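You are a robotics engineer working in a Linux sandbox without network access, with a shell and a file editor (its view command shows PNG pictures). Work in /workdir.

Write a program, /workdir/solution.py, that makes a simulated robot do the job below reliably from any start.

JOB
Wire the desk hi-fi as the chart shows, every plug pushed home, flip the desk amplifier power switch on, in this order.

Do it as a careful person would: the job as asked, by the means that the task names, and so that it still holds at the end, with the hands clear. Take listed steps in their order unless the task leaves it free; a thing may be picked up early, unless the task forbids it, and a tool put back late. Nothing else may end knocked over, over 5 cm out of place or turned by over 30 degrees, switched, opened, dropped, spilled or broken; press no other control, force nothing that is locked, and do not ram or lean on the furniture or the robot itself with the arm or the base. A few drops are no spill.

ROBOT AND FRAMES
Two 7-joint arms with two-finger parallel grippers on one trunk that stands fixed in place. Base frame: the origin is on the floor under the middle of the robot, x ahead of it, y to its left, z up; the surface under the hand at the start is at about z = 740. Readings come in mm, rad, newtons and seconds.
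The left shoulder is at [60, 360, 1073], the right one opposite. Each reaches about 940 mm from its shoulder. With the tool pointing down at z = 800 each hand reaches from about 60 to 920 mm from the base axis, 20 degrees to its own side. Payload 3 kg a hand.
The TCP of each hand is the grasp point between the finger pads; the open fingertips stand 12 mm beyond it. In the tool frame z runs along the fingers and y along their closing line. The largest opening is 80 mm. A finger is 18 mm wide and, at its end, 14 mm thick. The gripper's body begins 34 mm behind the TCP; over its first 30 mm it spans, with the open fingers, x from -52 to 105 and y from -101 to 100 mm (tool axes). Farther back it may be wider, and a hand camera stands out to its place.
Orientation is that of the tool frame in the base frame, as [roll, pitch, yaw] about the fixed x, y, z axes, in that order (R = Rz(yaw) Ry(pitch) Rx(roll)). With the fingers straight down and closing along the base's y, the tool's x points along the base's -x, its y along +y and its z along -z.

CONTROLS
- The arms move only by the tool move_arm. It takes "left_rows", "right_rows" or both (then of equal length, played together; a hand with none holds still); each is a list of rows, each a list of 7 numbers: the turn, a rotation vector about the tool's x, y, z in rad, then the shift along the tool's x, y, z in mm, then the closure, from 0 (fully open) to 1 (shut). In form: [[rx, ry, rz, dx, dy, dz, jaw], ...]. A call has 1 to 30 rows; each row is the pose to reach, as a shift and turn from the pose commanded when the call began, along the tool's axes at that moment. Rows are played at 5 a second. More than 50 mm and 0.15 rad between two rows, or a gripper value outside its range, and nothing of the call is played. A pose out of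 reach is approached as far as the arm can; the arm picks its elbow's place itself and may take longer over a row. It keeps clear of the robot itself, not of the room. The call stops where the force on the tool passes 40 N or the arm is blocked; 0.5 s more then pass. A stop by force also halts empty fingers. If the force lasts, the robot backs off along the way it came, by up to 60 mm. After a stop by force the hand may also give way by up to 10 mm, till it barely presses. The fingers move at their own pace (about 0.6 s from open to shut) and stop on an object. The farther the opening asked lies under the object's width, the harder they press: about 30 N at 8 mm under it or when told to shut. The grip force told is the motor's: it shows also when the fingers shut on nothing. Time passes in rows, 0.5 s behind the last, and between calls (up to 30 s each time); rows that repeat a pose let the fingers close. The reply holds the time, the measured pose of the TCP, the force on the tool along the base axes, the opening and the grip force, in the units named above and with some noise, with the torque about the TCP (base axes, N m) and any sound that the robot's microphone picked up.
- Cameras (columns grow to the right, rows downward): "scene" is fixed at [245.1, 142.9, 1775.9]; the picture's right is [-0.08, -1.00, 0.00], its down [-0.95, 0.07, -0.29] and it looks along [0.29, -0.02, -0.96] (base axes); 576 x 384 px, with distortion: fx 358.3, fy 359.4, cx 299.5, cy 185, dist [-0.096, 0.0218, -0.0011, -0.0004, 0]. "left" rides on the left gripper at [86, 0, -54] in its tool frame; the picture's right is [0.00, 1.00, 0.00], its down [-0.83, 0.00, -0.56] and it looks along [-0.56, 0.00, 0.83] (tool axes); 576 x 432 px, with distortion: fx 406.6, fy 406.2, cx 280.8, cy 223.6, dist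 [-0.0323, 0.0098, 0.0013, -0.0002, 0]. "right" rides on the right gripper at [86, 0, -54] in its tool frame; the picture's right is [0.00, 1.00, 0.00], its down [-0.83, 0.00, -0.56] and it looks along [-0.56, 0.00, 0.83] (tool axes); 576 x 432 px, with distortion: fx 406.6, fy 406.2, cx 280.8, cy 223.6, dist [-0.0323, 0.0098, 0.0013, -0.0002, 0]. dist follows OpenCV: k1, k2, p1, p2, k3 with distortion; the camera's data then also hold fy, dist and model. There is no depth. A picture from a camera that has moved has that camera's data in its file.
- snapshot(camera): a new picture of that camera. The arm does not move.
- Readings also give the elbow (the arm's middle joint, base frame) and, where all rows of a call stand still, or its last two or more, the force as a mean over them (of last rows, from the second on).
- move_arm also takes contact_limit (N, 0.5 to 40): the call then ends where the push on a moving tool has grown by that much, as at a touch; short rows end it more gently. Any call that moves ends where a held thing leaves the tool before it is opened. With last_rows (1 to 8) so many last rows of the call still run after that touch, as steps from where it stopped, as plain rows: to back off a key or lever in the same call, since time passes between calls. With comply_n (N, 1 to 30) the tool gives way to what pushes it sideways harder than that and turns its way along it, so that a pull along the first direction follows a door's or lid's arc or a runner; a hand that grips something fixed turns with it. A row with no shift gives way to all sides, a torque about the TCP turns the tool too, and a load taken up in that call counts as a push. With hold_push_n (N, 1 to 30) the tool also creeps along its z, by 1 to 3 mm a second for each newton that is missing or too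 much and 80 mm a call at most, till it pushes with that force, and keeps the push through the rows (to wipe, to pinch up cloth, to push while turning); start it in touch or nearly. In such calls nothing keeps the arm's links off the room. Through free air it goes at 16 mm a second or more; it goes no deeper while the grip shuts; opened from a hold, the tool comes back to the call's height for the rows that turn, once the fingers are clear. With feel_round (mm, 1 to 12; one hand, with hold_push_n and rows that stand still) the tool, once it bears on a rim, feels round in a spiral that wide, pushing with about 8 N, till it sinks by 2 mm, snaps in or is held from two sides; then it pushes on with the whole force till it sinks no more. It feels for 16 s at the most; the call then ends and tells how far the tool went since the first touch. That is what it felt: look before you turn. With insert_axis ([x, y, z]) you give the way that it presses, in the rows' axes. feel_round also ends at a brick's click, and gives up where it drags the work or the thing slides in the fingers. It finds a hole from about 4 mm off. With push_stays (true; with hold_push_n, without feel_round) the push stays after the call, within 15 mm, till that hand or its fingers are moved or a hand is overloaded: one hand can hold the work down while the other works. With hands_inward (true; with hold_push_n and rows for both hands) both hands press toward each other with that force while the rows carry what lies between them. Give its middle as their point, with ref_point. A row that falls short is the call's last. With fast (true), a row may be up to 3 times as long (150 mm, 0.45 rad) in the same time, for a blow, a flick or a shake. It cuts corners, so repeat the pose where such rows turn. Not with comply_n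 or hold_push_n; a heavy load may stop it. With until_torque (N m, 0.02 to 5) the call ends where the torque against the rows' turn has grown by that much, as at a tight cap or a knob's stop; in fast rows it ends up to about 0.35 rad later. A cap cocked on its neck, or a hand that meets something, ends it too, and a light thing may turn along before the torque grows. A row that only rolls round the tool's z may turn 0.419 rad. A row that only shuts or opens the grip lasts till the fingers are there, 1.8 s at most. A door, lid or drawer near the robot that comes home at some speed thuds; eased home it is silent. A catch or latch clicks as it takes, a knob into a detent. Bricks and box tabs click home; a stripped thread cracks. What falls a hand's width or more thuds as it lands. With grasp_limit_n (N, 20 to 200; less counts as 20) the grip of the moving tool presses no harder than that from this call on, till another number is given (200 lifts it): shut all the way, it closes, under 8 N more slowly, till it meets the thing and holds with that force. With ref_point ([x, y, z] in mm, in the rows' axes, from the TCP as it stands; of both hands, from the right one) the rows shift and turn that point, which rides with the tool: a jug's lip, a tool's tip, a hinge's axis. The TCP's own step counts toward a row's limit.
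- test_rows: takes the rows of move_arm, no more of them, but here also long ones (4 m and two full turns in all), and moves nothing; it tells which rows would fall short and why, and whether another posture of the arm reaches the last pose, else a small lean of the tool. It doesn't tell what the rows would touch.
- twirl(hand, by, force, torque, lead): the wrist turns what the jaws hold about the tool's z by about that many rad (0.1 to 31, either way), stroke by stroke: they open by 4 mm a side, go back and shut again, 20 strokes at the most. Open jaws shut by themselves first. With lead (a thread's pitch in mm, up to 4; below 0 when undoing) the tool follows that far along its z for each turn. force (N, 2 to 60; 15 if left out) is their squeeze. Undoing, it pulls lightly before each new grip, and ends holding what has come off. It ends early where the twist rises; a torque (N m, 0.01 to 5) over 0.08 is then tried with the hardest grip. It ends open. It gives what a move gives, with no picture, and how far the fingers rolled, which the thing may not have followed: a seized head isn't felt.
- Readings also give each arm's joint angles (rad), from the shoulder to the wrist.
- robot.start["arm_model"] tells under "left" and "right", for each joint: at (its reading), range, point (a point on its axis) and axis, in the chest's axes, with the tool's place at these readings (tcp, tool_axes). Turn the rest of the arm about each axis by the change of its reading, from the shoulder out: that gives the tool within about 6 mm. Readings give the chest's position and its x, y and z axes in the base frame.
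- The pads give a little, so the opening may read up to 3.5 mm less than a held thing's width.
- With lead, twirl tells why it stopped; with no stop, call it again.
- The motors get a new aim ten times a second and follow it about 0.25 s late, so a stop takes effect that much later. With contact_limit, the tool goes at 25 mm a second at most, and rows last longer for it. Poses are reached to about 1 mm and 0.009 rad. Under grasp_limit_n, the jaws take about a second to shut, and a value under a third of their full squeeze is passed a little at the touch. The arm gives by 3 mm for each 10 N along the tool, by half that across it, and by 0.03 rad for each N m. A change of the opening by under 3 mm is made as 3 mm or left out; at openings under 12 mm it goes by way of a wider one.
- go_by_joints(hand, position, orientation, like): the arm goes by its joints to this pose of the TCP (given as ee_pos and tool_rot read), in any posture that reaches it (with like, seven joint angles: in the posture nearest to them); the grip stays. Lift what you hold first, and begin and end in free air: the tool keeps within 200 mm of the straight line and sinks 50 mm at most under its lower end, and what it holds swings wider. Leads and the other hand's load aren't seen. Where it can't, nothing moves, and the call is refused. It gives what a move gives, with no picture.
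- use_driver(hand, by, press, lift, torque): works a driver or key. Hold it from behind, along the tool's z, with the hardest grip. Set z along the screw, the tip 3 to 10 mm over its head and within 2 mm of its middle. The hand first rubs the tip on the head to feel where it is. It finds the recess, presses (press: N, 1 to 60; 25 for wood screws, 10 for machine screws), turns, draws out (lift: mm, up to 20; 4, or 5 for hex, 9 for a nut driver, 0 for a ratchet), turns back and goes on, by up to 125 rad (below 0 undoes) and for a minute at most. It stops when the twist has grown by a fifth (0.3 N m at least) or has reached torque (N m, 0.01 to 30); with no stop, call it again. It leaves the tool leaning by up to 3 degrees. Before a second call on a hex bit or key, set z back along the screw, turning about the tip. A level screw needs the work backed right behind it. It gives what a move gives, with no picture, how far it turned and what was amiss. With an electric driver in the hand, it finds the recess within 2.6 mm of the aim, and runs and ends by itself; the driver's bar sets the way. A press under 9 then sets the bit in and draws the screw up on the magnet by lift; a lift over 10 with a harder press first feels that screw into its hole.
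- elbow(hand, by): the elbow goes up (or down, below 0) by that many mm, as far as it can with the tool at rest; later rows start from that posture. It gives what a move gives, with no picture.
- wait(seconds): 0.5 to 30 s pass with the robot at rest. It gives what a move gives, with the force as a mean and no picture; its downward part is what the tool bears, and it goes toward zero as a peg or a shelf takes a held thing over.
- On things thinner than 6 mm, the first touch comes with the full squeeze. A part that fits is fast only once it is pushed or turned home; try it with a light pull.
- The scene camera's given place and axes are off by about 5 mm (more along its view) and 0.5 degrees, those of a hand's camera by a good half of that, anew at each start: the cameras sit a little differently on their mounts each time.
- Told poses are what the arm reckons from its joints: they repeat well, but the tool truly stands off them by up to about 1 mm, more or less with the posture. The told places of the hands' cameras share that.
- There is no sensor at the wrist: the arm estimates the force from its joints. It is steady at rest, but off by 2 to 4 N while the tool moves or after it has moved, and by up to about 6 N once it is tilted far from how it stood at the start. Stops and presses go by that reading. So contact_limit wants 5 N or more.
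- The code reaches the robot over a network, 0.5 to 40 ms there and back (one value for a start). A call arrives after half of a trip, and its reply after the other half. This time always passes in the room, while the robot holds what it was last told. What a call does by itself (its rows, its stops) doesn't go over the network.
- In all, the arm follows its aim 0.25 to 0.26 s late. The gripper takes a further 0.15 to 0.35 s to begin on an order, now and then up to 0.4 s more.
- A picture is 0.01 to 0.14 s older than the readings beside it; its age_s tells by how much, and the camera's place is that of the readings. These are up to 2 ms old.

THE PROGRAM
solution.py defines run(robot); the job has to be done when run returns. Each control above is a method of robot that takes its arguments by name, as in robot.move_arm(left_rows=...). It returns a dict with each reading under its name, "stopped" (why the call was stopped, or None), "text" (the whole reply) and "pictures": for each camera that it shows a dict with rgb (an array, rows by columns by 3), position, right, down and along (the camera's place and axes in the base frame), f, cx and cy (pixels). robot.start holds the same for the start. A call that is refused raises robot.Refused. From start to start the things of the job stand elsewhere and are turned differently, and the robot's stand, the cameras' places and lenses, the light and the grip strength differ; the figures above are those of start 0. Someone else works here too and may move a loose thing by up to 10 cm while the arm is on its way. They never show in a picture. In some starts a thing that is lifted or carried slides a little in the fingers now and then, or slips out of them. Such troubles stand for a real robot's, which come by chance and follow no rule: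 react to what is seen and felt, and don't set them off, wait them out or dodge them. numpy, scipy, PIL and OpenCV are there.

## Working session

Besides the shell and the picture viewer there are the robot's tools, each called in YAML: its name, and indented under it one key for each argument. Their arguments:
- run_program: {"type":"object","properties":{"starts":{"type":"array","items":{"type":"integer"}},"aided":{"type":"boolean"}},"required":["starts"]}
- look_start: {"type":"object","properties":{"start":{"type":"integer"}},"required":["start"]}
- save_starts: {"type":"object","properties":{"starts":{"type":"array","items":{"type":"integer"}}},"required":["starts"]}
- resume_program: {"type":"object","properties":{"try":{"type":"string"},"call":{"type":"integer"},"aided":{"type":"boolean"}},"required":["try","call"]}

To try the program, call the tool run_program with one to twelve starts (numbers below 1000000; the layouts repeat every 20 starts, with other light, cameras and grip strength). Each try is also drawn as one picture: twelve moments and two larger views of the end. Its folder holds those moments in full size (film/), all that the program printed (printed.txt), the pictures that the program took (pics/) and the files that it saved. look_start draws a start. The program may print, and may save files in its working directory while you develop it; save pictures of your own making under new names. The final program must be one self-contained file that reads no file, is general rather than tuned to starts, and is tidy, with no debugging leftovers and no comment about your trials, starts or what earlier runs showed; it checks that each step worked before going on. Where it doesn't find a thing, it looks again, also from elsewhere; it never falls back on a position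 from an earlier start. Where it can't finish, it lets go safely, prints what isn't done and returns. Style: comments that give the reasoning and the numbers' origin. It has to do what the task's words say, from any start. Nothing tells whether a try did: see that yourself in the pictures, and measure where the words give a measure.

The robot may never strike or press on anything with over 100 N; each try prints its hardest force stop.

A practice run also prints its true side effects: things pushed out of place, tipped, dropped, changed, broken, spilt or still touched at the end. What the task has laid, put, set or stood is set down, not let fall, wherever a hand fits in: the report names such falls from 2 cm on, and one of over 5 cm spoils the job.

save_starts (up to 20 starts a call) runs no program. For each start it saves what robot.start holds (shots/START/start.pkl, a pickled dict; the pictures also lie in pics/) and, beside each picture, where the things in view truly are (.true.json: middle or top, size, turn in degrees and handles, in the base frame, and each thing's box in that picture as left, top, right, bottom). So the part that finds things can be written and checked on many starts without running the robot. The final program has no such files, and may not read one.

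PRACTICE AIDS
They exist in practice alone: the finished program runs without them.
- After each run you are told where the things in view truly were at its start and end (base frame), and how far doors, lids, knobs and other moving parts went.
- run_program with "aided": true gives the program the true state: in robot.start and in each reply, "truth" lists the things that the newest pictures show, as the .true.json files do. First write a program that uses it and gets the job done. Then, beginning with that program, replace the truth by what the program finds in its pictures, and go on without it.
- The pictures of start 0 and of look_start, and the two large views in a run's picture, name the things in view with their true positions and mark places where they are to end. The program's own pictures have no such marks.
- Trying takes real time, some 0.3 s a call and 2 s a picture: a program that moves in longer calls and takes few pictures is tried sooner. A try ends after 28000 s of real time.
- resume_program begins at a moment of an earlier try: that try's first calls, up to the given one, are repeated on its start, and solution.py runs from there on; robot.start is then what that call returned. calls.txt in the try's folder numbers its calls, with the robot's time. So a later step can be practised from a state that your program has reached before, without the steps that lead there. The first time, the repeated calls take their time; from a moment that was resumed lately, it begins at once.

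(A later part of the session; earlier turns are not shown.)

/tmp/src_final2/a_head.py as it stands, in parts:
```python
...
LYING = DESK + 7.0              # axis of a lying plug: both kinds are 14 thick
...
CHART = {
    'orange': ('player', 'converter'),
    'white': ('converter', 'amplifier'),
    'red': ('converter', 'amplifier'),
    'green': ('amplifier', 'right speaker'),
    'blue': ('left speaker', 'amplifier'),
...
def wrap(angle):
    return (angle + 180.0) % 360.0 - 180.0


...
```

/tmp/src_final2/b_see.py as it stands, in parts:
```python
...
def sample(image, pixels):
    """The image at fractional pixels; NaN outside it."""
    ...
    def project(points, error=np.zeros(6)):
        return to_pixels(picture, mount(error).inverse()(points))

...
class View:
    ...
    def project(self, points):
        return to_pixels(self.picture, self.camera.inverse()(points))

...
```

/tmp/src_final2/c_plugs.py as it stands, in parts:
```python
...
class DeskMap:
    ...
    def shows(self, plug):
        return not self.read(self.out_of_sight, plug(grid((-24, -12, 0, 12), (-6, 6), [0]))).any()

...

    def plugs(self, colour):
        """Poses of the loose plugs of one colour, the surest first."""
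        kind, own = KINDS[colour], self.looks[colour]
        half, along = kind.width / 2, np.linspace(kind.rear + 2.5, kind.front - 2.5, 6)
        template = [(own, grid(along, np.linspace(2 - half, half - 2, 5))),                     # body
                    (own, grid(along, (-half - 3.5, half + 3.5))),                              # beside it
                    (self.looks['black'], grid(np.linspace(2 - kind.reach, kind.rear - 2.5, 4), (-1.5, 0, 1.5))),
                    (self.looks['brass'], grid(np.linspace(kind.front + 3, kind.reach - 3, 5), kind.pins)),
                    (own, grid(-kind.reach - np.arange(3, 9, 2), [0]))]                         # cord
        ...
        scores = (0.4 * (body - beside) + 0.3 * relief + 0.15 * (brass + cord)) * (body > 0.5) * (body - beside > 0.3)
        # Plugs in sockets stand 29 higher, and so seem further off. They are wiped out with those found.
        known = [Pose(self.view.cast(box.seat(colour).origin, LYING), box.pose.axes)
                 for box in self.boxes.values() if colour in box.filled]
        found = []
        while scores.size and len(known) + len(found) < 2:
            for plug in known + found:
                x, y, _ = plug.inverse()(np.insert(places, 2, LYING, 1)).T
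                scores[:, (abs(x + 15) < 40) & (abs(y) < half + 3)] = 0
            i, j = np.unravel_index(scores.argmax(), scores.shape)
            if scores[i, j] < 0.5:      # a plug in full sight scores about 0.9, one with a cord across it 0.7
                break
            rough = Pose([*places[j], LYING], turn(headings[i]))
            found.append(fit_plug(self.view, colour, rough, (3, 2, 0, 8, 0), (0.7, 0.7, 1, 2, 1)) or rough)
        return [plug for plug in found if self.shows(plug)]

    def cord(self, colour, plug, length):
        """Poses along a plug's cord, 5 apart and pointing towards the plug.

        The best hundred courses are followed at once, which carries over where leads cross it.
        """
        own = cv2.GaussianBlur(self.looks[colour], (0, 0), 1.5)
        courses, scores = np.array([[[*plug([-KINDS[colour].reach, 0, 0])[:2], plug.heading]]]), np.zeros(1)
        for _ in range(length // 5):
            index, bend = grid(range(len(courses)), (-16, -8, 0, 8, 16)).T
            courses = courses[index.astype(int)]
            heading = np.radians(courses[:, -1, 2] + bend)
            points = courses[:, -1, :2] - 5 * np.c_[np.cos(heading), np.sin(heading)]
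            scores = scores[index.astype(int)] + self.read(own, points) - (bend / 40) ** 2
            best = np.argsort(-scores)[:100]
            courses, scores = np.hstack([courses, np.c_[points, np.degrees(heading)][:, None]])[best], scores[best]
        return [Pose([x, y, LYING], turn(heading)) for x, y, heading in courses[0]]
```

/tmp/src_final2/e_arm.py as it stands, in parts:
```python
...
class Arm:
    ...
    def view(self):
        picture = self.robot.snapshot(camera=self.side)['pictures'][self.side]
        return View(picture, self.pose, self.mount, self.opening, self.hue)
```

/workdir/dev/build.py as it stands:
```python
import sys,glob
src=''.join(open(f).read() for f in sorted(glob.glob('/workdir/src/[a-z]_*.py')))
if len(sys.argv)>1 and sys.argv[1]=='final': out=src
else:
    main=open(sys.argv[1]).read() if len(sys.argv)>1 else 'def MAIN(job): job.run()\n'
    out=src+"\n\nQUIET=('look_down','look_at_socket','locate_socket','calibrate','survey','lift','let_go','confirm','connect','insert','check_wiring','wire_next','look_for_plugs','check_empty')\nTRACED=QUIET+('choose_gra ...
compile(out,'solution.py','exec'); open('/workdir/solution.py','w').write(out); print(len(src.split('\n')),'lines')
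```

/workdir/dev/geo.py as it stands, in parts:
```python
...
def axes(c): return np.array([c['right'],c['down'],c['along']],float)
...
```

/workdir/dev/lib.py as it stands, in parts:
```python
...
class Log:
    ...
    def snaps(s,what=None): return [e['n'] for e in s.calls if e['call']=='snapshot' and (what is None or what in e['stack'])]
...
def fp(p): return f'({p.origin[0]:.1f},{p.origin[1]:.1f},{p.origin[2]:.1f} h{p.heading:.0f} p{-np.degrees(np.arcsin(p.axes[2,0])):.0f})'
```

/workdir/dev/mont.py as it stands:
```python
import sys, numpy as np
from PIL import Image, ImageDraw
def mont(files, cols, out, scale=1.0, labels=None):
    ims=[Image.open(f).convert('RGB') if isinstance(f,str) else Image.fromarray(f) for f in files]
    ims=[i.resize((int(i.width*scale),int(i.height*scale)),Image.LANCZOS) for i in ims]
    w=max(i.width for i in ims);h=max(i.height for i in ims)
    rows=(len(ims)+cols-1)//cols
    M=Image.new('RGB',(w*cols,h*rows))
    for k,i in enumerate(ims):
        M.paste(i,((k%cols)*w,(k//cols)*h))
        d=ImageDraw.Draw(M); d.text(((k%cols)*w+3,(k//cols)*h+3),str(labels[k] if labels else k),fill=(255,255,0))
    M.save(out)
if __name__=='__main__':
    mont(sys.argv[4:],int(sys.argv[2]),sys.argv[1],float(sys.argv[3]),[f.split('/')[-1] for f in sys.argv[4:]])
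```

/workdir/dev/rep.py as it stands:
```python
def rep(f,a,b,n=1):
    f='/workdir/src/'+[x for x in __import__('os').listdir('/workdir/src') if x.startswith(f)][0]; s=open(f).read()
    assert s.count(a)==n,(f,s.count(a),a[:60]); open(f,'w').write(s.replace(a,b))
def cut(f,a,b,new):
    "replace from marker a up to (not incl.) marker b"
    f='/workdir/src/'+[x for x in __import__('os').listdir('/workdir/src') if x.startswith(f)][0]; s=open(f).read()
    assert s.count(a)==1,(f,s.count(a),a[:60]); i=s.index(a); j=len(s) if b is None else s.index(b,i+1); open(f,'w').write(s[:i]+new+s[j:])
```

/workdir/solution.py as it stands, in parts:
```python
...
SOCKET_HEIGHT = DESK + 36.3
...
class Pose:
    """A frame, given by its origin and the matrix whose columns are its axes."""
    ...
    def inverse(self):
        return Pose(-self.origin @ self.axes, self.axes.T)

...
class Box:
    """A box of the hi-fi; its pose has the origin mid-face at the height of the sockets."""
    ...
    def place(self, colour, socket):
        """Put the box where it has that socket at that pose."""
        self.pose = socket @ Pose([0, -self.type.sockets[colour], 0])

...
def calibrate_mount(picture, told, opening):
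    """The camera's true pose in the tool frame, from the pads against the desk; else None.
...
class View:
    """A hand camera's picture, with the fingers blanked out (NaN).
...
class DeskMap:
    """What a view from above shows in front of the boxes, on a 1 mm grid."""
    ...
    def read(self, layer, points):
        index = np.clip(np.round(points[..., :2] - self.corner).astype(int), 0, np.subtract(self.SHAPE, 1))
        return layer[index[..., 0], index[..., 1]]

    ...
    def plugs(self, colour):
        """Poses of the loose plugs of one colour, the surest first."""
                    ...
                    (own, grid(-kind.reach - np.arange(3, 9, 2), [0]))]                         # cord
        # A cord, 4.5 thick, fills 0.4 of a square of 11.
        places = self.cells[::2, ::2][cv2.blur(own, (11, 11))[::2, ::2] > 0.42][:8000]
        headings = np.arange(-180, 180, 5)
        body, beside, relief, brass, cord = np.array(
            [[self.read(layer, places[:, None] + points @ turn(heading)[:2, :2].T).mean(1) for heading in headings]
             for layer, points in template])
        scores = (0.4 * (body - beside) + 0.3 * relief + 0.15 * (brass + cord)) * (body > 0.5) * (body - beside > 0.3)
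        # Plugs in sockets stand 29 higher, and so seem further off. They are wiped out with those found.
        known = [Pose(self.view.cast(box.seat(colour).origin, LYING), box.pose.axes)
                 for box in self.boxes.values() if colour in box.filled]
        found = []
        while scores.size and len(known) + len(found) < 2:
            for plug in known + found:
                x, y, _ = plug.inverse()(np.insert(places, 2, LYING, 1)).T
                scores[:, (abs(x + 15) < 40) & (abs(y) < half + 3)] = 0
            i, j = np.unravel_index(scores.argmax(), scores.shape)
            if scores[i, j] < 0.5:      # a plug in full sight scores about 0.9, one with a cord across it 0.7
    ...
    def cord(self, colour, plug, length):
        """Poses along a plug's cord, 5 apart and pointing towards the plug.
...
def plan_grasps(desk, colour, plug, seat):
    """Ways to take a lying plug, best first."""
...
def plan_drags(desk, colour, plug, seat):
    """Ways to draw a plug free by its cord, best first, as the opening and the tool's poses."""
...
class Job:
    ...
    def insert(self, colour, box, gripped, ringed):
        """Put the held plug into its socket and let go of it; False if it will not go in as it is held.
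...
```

```bash
cd /workdir; cat runs/037_start220/pics/537_left.json; echo; cat > /tmp/off.py <<'EOF'
import sys,json,numpy as np,cv2
from PIL import Image
sys.path.insert(0,'/workdir')
ns={}; exec(open('/workdir/solution.py').read(),ns); globals().update({k:v for k,v in ns.items() if not k.startswith('__')})
def load(n):
    p=json.load(open(f'/workdir/runs/037_start220/pics/{n}.json')); p['rgb']=np.array(Image.open(f'/workdir/runs/037_start220/pics/{n}.png').convert('RGB')); return p
def cam(p): return Pose(p['position'],np.array([p['right'],p['down'],p['along']],float).T)
p0=load('000_left'); t0=Pose([0,0,0],np.diag([-1.,1,-1]))
told=Pose([86,0,-54],t0.axes.T@cam(p0).axes)
pc=load('008_left'); mount=calibrate_mount(pc,told,80.) or told
hue=View(pc,cam(pc)@told.inverse(),told,80.).hue
boxes={}
for name,c,xy in (('player','orange',(648.5,310)),('converter','white',(648.5,176)),('amplifier','white',(648.5,65)),('left speaker','blue',(649,496)),('right speaker','green',(643,-267))):
    b=Box(name,None); b.place(c,Pose([*xy,SOCKET_HEIGHT])); b.filled=set(b.type.sockets); boxes[name]=b
boxes['converter'].filled.remove('orange')
def desk_of(n):
    p=load(n); v=View(p,cam(p)@told.inverse(),mount,80.,hue); return DeskMap(v,boxes,np.array([600,300,747.]))
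if __name__=='__main__':
    seat=boxes['converter'].seat('orange')
    for n in ('537_left','542_left','546_left','550_left','554_left'):
        d=desk_of(n); pl=d.plugs('orange')
        for p in pl:
            print(n,p.origin.round(1),round(p.heading,1),len(plan_grasps(d,'orange',p,seat)),len(plan_drags(d,'orange',p,seat)))
    print([ (c.origin[:2].round().tolist(),round(c.heading)) for c in d.cord('orange',p,130)])
EOF
python3 /tmp/off.py
```

```text
{"position": [537.0, 307.6, 1057.4], "right": [0.005, 1.0, -0.001], "down": [0.9937, -0.0049, 0.1119], "along": [0.1119, -0.0015, -0.9937], "f": 406.6, "cx": 280.8, "cy": 223.6, "fy": 406.2, "dist": [-0.0323, 0.0098, 0.0013, -0.0002, 0], "model": "radial", "age_s": 0.028}
537_left [607.4 300.2 747. ] -137.5 0 0
542_left [609.  298.3 747. ] -133.0 0 0
546_left [607.5 301.1 747. ] -135.9 0 0
550_left [608.9 303.4 747. ] -132.0 0 0
554_left [606.6 300.6 747. ] -132.0 0 0
[([623.0, 319.0], -132), ([627.0, 321.0], -148), ([632.0, 323.0], -164), ([637.0, 323.0], -180), ([642.0, 321.0], 164), ([646.0, 319.0], 156), ([651.0, 317.0], 156), ([656.0, 315.0], 156), ([660.0, 313.0], 156), ([665.0, 311.0], 156), ([669.0, 309.0], 156), ([674.0, 307.0], 156), ([678.0, 305.0], 156), ([683.0, 303.0], 156), ([688.0, 301.0], 156), ([692.0, 299.0], 156), ([697.0, 297.0], 156), ([701.0, 295.0], 156), ([706.0, 293.0], 156), ([710.0, 291.0], 156), ([715.0, 289.0], 156), ([720.0, 287.0], 156), ([724.0, 285.0], 156), ([729.0, 283.0], 156), ([733.0, 281.0], 156), ([738.0, 279.0], 156), ([742.0, 277.0], 156)]
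```

```bash
cd /workdir; cat > /tmp/off2.py <<'EOF'
exec(open('/tmp/off.py').read().split("if __name__")[0])
d=desk_of('537_left'); p=d.plugs('orange')[0]
rgb=np.nan_to_num(sample(d.view.rgb,d.view.project(np.insert(d.cells,2,LYING,axis=2))))
i,j=(p.origin[:2]-d.corner).astype(int)
def crop(a): 
    a=a[i-60:i+60,j-60:j+60][::-1,::-1]
    return cv2.resize(np.ascontiguousarray(a).astype(np.uint8),None,fx=4,fy=4,interpolation=cv2.INTER_NEAREST)
lay=np.dstack([d.looks['orange'],d.looks['brass'],d.looks['black']])*255
Image.fromarray(np.hstack([crop(rgb),crop(lay)])).save('/workdir/view/a.png')
EOF
python3 /tmp/off2.py
```

```text
(no output)
```

View /workdir/view/a.png

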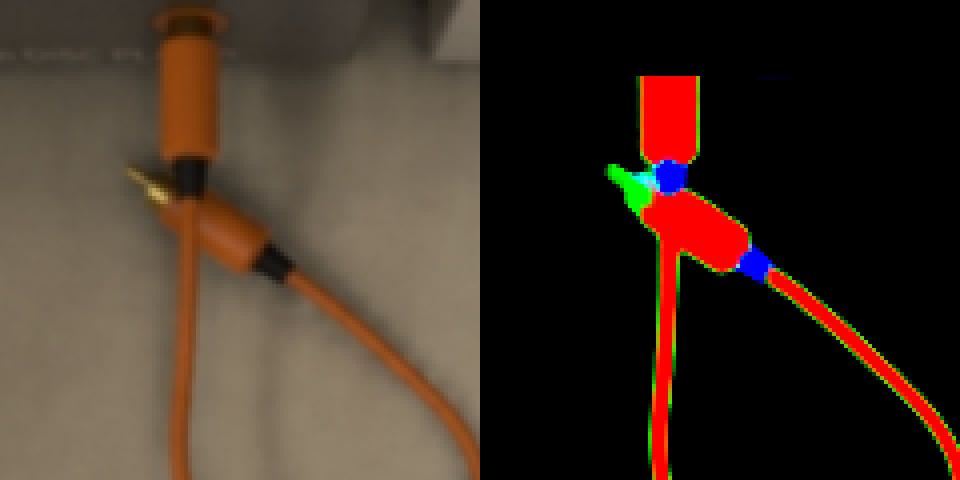

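```bash
cd /workdir; cat dev/wrap.py dev/resume.py dev/m_full.py; cat /tmp/v2.py; ls runs/*/log.pkl | wc -l; ls -d runs/03[0-5]*/log.pkl | tr '\n' ' '; nproc
```

```text
# ======== development wrapper ========
import pickle as _pk, time as _tm, traceback as _tb, functools as _ft
_LOG=[]; _OUT=open('trace.txt','w'); _STATE={}
def _say(*a): print(*a,file=_OUT,flush=True)
def _fmt(x):
    if isinstance(x,Pose): return f'P({x.origin[0]:.1f},{x.origin[1]:.1f},{x.origin[2]:.1f} h{x.heading:.0f} p{-np.degrees(np.arcsin(x.axes[2,0])):.0f})'
    if isinstance(x,Box): return x.name
    if isinstance(x,Grasp): return f'G(c{x.cost:.0f} {_fmt(x.tool)} o{x.opening:.0f} {"F" if x.firm else "loose"}{" cov" if x.covered else ""})'
    if isinstance(x,(tuple,list)): return '['+' '.join(_fmt(y) for y in x[:4])+']'
    if isinstance(x,(float,np.floating)): return f'{x:.1f}'
    if isinstance(x,np.ndarray): return str(x.round(1)) if x.size<5 else '.'
    if isinstance(x,(str,int,bool,np.bool_,type(None))): return str(x)
    return '.'
class _Robot:
    def __init__(s,r): s.r=r; s.start=r.start; s.Refused=r.Refused; s.n=0; s.truth={}
    def __getattr__(s,name):
        def call(**k):
            out=getattr(s.r,name)(**k); s.n+=1
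            e={a:b for a,b in out.items() if a!='pictures'}; e['call']=name; e['n']=s.n; e['stack']=list(_STACK)
            e['pictures']={c:{a:(cv2.imencode('.png',b)[1] if a=='rgb' else b) for a,b in p.items()} for c,p in out.get('pictures',{}).items()}
            e['args']={a:b for a,b in k.items() if 'rows' not in a}
            _LOG.append(e)
            if name!='test_rows' and (out.get('stopped') or 'heard' in out['text']):
                extra=[l for l in out['text'].split('\n') if l.startswith(('heard','the '))]
                _say(f'   #{s.n} {_STACK[-1:]} {str(out.get("stopped"))[:150]} {extra}')
            elif name=='test_rows' and not out['text'].startswith('every'): _say(f'   #{s.n} reach: {out["text"][:110]}')
            return out
        return call
_STACK=[]
def _trace(owner,name,quiet=False):
    f=getattr(owner,name)
    @_ft.wraps(f)
    def g(self,*a,**k):
        _STACK.append(name); n0=_STATE['r'].n
        try: out=f(self,*a,**k)
        except Setback as e: _say(f'#{n0}-{_STATE["r"].n} {name} {" ".join(_fmt(x) for x in a)} !! {e}'); raise
        finally: _STACK.pop()
        if not quiet: _say(f'#{n0}-{_STATE["r"].n} {name} {" ".join(_fmt(x) for x in a)} -> {_fmt(out)}')
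        _LOG.append({'event':name,'n':_STATE['r'].n,'args':[_plain(x) for x in a],'out':_plain(out),'side':_STATE['job'].arm.side,
                     'boxes':{n:(_plain(b.pose),{c:_plain(b.seat(c)) for c in b.filled}) for n,b in _STATE['job'].boxes.items()},
                     'loose':{c:[_plain(p) for p in l] for c,l in _STATE['job'].loose.items()},'mounts':{n:(_plain(x.told_mount),_plain(x.mount)) for n,x in _STATE['job'].arms.items()}})
        return out
    setattr(owner,name,g)
def _plain(x):
    if isinstance(x,Pose): return ('pose',x.origin,x.axes)
    if isinstance(x,Box): return x.name
    if isinstance(x,(tuple,list)): return [_plain(y) for y in x]
    return x if isinstance(x,(float,int,str,bool,np.ndarray,np.generic)) else None
for _n in TRACED:
    if hasattr(Job,_n): _trace(Job,_n,_n in QUIET)
_push0=Arm.push
def _push(self,inward,way,free,height):
    n0=_STATE['r'].n; _STACK.append('push')
    try: out=_push0(self,inward,way,free,height)
    finally: _STACK.pop()
    F=[round(float((free-np.array(e[self.side+'_ft_force']))@inward)) for e in _LOG if 'call' in e and e['n']>=n0 and self.side+'_ft_force' in e]
    _say(f'   push {F} {self.snapped}'); return out
Arm.push=_push
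def run(robot):
    r=_STATE['r']=_Robot(robot); t0=_tm.time()
    _LOG.append({'call':'start','n':0,'stack':[],**{a:b for a,b in robot.start.items() if a!='pictures'},'pictures':{}})
    try:
        job=_STATE['job']=Job(r)
        MAIN(job)
    except Exception: print(_tb.format_exc()[-1500:]); _say(_tb.format_exc())
    finally:
        _pk.dump(_LOG,open('log.pkl','wb'))
        print('calls',r.n,'robot time',max(e.get('time',0) for e in _LOG),'real',round(_tm.time()-t0))
# python3 dev/resume.py RUN n [main.py]: a solution.py that goes on with the job from that call
import sys,subprocess
exec(open('/workdir/dev/lib.py').read())
L=Log(sys.argv[1]); n=int(sys.argv[2]); B=L.boxes(n); L.view(L.snaps()[-1])
P=lambda p:f'Pose({p.origin.tolist()},np.array({p.axes.tolist()}))'
s='''
def _init(self,robot,side):
    self.robot,self.side,self.reading=robot,side,robot.start; self.sign=1 if side=='left' else -1; self.shoulder=np.array([60,360*self.sign]); self.asked=self.opening; self.load=(); self.snapped=self.tugged=False
    self.told_mount,self.mount,self.hue,robot.start[side+'_joint angles0']=_ARMS[side]
Arm.__init__=_init
'''
s+='_ARMS={'+','.join(f"'{h}':({P(L.mounts[h][0])},{P(L.mounts[h][1])},np.array({L.hues[h].tolist()}),0)" for h in('left','right'))+'}\n'
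s+='def SETUP(job):\n'
for k,b in B.items(): s+=f"    job.boxes['{k}']=Box('{k}',{P(b.pose)}); job.boxes['{k}'].filled=set({sorted(b.filled)})\n"
side=[e for e in L.events if e['n']<=n][-1]['side']
s+=f"    job.arm=job.arms['{side}']\n"
for h in('left','right'): s+=f"    job.robot.start=dict(job.robot.start); job.robot.start['{h}_joint angles']={list(L.calls[0][h+'_joint angles'])}\n"
main=open(sys.argv[3] if len(sys.argv)>3 else '/workdir/dev/m_full.py').read().replace('def MAIN(job):\n','def MAIN(job):\n    SETUP(job)\n')
open('/tmp/m_res.py','w').write(s+main); subprocess.run(['python3','/workdir/dev/build.py','/tmp/m_res.py'])
def MAIN(job):
    setbacks=0
    for _ in range(30):
        if job.switched_on or setbacks>=6: break
        if not job.attempt(job.step): setbacks+=1; job.attempt(job.get_clear)
    for arm in job.arms.values(): job.attempt(job.park,arm)
    print('ON' if job.switched_on else ['NOT DONE']+job.open_sockets())
import sys
exec(open('/workdir/dev/lib.py').read())
L=Log(sys.argv[1]); N=[int(a) for a in sys.argv[2:]]
S=L.snaps('look_down'); ims=[]
for n in N:
    n=max(k for k in S if k<=n); im=L.image(n)[::-1,::-1].copy(); cv2.putText(im,str(n),(5,25),0,0.8,(255,255,0),2); ims.append(cv2.resize(im,None,fx=.8,fy=.8,interpolation=cv2.INTER_AREA))
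while len(ims)%3: ims.append(ims[0]*0)
cv2.imwrite('view/a.png',np.vstack([np.hstack(ims[i:i+3]) for i in range(0,len(ims),3)])[...,::-1])
123
runs/030_start47/log.pkl runs/031_start60/log.pkl runs/031_start61/log.pkl runs/031_start62/log.pkl runs/031_start63/log.pkl runs/031_start64/log.pkl runs/031_start65/log.pkl runs/031_start67/log.pkl runs/031_start68/log.pkl runs/031_start70/log.pkl runs/031_start73/log.pkl runs/031_start75/log.pkl runs/031_start77/log.pkl runs/032_start73/log.pkl runs/033_start73/log.pkl runs/034_start73/log.pkl runs/035_start113/log.pkl runs/035_start66/log.pkl runs/035_start69/log.pkl runs/035_start71/log.pkl runs/035_start72/log.pkl runs/035_start74/log.pkl runs/035_start76/log.pkl runs/035_start78/log.pkl runs/035_start79/log.pkl runs/035_start80/log.pkl runs/035_start93/log.pkl runs/035_start97/log.pkl 2
```

```bash
cd /workdir; cat dev/lib.py; for r in runs/02[4-9]* runs/03[0-5]*; do [ -f $r/log.pkl ] && echo -n "${r#runs/} "; done
```

```text
import sys, glob, pickle, json, re
sys.path.insert(0,'/workdir/dev')
exec(compile(''.join(open(f).read() for f in sorted(glob.glob('/workdir/src/[a-z]_*.py'))),'SRC','exec'))
from mont import mont
_A=np.arcsin(.5627)
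NOM=Pose([86,0,-54],np.array([[0,1,0],[-np.cos(_A),0,-np.sin(_A)],[-np.sin(_A),0,np.cos(_A)]]).T)
def rtool(r,h): return Pose(r[h+'_ee_pos'],Rotation.from_euler('xyz',r[h+'_tool_rot']).as_matrix())
TN={'amplifier':'desk amplifier','converter':'desk converter','player':'desk disc player','left speaker':'left desk speaker','right speaker':'right desk speaker'}
def true_boxes(things):
    T={t['name']:t for t in things}; out={}
    for n,k in TN.items():
        if k in T:
            h=T[k]['yaw']+90; o=np.array(T[k]['centre'])-75*ahead(h); o[2]=SOCKET_HEIGHT; out[n]=Pose(o,turn(h))
    sw=T.get('desk amplifier power switch')
    if sw and 'amplifier' not in out:
        h=np.degrees(np.arctan2(-sw['axis'][0],sw['axis'][1])); out['amplifier']=Pose(np.array(sw['pivot'])-turn(h)@SWITCH_PIVOT,turn(h))
    return out
def gam(im,g=.7): return (255*(np.nan_to_num(im).clip(0,255)/255.)**g).astype(np.uint8)
class Log:
    def __init__(s,run):
        s.dir=sorted(glob.glob(f'/workdir/runs/{run}'))[-1]; L=pickle.load(open(s.dir+'/log.pkl','rb'))
        s.calls=[e for e in L if 'call' in e]; s.events=[e for e in L if 'event' in e]
        s.mounts={h:[Pose(*m[1:]) for m in ms] for h,ms in s.events[-1]['mounts'].items()} if s.events else None
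    def reading(s,n,key='left_ee_pos'):
        while key not in s.calls[n]: n-=1
        return s.calls[n]
    def snaps(s,what=None): return [e['n'] for e in s.calls if e['call']=='snapshot' and (what is None or what in e['stack'])]
    def picture(s,n):
        (h,p),=s.calls[n]['pictures'].items(); return h,{**p,'rgb':cv2.imdecode(p['rgb'],1)}
    def view(s,n):
        h,p=s.picture(n); told,m=s.mounts[h]
        if not hasattr(s,'hues'):
            s.hues={}
            for k in s.snaps('calibrate'):
                g,q=s.picture(k); s.hues[g]=View(q,rtool(s.reading(k),g),m,80).hue
        return View(p,rtool(s.reading(n),h),m,s.reading(n)[h+'_opening'],None if 'survey' in s.calls[n]['stack'] and n<20 else s.hues.get(h))
    def boxes(s,n):
        e=[e for e in s.events if e['n']<=n and len(e['boxes'])==5][-1]; B={}
        for k,(p,f) in e['boxes'].items(): B[k]=Box(k,Pose(*p[1:])); B[k].filled=set(f)
        return B
    def plugs(s,n,colour=''):
        return [(t['name'].split()[0],Pose(t['centre'],turn(t['yaw']+90,90-t['tilt']))) for t in s.calls[n].get('truth',[]) if 'plug' in t['name'] and t['name'].startswith(colour)]
    def image(s,n,g=.7): return gam(s.picture(n)[1]['rgb'],g)
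def unp(x): return Pose(*x[1:]) if isinstance(x,tuple) and x[0]=='pose' else x
def draw(im,v,colour,pose,col=(0,255,255),k=1):
    P=plug_outline(v,KINDS[colour],pose)[0]
    for q in v.project(pose(P)): cv2.circle(im,tuple(((q+.5)*k-.5).round().astype(int).tolist()),0 if k==1 else 1,col,-1)
def fp(p): return f'({p.origin[0]:.1f},{p.origin[1]:.1f},{p.origin[2]:.1f} h{p.heading:.0f} p{-np.degrees(np.arcsin(p.axes[2,0])):.0f})'
024_start36 025_start20 026_start36 027_start20 027_start22 027_start24 027_start26 027_start29 027_start30 027_start31 027_start32 027_start36 027_start37 027_start39 027_start56 028_start40 028_start41 028_start43 028_start44 028_start45 028_start47 028_start48 028_start57 029_start44 030_start47 031_start60 031_start61 031_start62 031_start63 031_start64 031_start65 031_start67 031_start68 031_start70 031_start73 031_start75 031_start77 032_start73 033_start73 034_start73 035_start113 035_start66 035_start69 035_start71 035_start72 035_start74 035_start76 035_start78 035_start79 035_start80 035_start93 035_start97 
```

```bash
cd /workdir; cat > /tmp/reg.py <<'EOF'
import sys,inspect,textwrap
exec(open('/workdir/dev/lib.py').read())
src=open('/workdir/src/c_plugs.py').read()
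body=textwrap.dedent(src[src.index('    def plugs(self, colour):'):src.index('    def cord(self, colour, plug, length):')])
old="scores[:, (abs(x + 15) < 40) & (abs(y) < half + 3)] = 0"
assert old in body
def make(new):
    d={}; exec(body.replace(old,new),globals(),d); return d['plugs']
V={'old':make(old),
   'A':make("in_line = abs(np.sin(np.radians(headings - plug.heading)))[:, None] < 0.5; scores[(x < 25) & (x > np.where(in_line, -55, -28)) & (abs(y) < half + 3)] = 0")}
runs=sys.argv[1:]
tot={k:Counter() for k in V}
for r in runs:
    L=Log(r)
    if not L.snaps('calibrate'): continue
    for n in L.snaps('look_down'):
        try: B=L.boxes(n)
        except IndexError: continue
        v=L.view(n); d=DeskMap(v,B,v.camera.origin)
        for c in CHART:
            if sum(c in b.filled for b in B.values())==2: continue
            T=[p for _,p in L.plugs(n,c) if p.origin[2]<762]
            res={}
            for k,f in V.items():
                F=f(d,c); ok=lambda a,b: np.linalg.norm((a.origin-b.origin)[:2])<8 and abs(wrap(a.heading-b.heading))<25
                hit=sum(any(ok(a,b) for a in F) for b in T); fp_=sum(not any(ok(a,b) for b in T) for a in F)
                miss=sum(d.shows(b) and not any(ok(a,b) for a in F) for b in T)
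                tot[k].update(hit=hit,false=fp_,miss=miss); res[k]=(hit,fp_,miss,[fp(a) for a in F])
            if len({x[:3] for x in res.values()})>1: print(r,n,c,res,[fp(t) for t in T],flush=True)
print(tot)
EOF
R=$(for r in runs/01[5-9]* runs/02* runs/03[0-5]*; do [ -f $r/log.pkl ] && echo "${r#runs/}"; done); echo $R | wc -w
export OMP_NUM_THREADS=1
(python3 /tmp/reg.py $(echo "$R" | awk 'NR%2==0') > /tmp/reg0.txt 2>&1 &  python3 /tmp/reg.py $(echo "$R" | awk 'NR%2==1') > /tmp/reg1.txt 2>&1; wait); cut -c1-330 /tmp/reg0.txt /tmp/reg1.txt | tail -40
```

```text
81
{'old': Counter({'hit': 2773, 'miss': 42, 'false': 18}), 'A': Counter({'hit': 2773, 'miss': 42, 'false': 18})}
{'old': Counter({'hit': 2292, 'false': 29, 'miss': 9}), 'A': Counter({'hit': 2292, 'false': 29, 'miss': 9})}
```

```bash
cd /workdir; md5sum solution.py; diff -r src /tmp/src_final2 && echo same; cat > /tmp/off3.py <<'EOF'
exec(open('/tmp/off.py').read().split("if __name__")[0])
import textwrap
src=open('/workdir/src/c_plugs.py').read()
body=textwrap.dedent(src[src.index('    def plugs(self, colour):'):src.index('    def cord(self, colour, plug, length):')])
old="scores[:, (abs(x + 15) < 40) & (abs(y) < half + 3)] = 0"
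def make(new):
    d={}; exec(body.replace(old,new),globals(),d); return d['plugs']
V={'old':make(old),
   'A':make("in_line = abs(np.sin(np.radians(headings - plug.heading)))[:, None] < 0.5; scores[(x < 25) & (x > np.where(in_line, -55, -28)) & (abs(y) < half + 3)] = 0")}
seat=boxes['converter'].seat('orange')
for n in ('379_left','382_left','440_left','446_left','503_left','537_left','542_left','546_left','550_left','554_left'):
    d=desk_of(n)
    for k,f in V.items():
        print(n,k,[(p.origin[:2].round().tolist(),round(p.heading),len(plan_grasps(d,'orange',p,seat)),len(plan_drags(d,'orange',p,seat))) for p in f(d,'orange')])
EOF
python3 /tmp/off3.py
```

```text
1ab8e0d4a46f1c9b7df46238c2c80b73  solution.py
same
379_left old [([607.0, 301.0], -132, 0, 0)]
379_left A [([611.0, 307.0], 58, 19, 14)]
382_left old [([612.0, 308.0], 56, 0, 12)]
382_left A [([612.0, 308.0], 56, 0, 12)]
440_left old [([608.0, 300.0], -138, 0, 0)]
440_left A [([612.0, 307.0], 54, 23, 12)]
446_left old [([608.0, 300.0], -137, 0, 0)]
446_left A [([611.0, 307.0], 58, 20, 14)]
503_left old [([607.0, 300.0], -137, 0, 0)]
503_left A [([611.0, 307.0], 58, 19, 14)]
537_left old [([607.0, 300.0], -138, 0, 0)]
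537_left A [([611.0, 307.0], 58, 19, 14)]
542_left old [([609.0, 298.0], -133, 0, 0)]
542_left A [([611.0, 307.0], 58, 18, 16)]
546_left old [([607.0, 301.0], -136, 0, 0)]
546_left A [([612.0, 307.0], 54, 21, 12)]
550_left old [([609.0, 303.0], -132, 0, 0)]
550_left A [([611.0, 307.0], 58, 12, 14)]
554_left old [([607.0, 301.0], -132, 0, 0)]
554_left A [([611.0, 307.0], 58, 12, 16)]
```

```bash
cd /workdir; cat > /tmp/p22.py <<'EOF'
exec(open('/workdir/dev/rep.py').read())
rep('c',"""        # Plugs in sockets stand 29 higher, and so seem further off. They are wiped out with those found.
""","""        # Plugs in sockets stand 29 higher, and so seem further off. They are wiped out with those found,
        # and so is their first 30 of cord, but not for a plug that lies across beneath it.
""")
rep('c',"""                scores[:, (abs(x + 15) < 40) & (abs(y) < half + 3)] = 0
""","""                in_line = abs(np.sin(np.radians(headings - plug.heading)))[:, None] < 0.5
                scores[(x < 25) & (x > np.where(in_line, -55, -28)) & (abs(y) < half + 3)] = 0
""")
EOF
python3 /tmp/p22.py; cp solution.py /tmp/solution_run037.py; python3 dev/build.py final; awk 'length>120' solution.py; diff /tmp/solution_run037.py solution.py; python3 /tmp/off.py | cut -c1-150; rm -rf /tmp/src_final3; cp -r src /tmp/src_final3; md5sum solution.py
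```

```text
1814 lines
655c655,656
<         # Plugs in sockets stand 29 higher, and so seem further off. They are wiped out with those found.
---
>         # Plugs in sockets stand 29 higher, and so seem further off. They are wiped out with those found,
>         # and so is their first 30 of cord, but not for a plug that lies across beneath it.
662c663,664
<                 scores[:, (abs(x + 15) < 40) & (abs(y) < half + 3)] = 0
---
>                 in_line = abs(np.sin(np.radians(headings - plug.heading)))[:, None] < 0.5
>                 scores[(x < 25) & (x > np.where(in_line, -55, -28)) & (abs(y) < half + 3)] = 0
537_left [610.6 307.3 747. ] 57.9 19 14
542_left [610.6 307.3 747. ] 57.6 18 16
546_left [612.1 307.  747. ] 53.6 21 12
550_left [610.7 307.2 747. ] 57.9 12 14
554_left [610.5 307.1 747. ] 57.6 12 16
[([597.0, 286.0], 58), ([595.0, 282.0], 58), ([591.0, 278.0], 50), ([588.0, 275.0], 50), ([585.0, 271.0], 50), ([582.0, 267.0], 50), ([579.0, 263.0], 
be40313ec26161b8cad99e5c76c52870  solution.py
```

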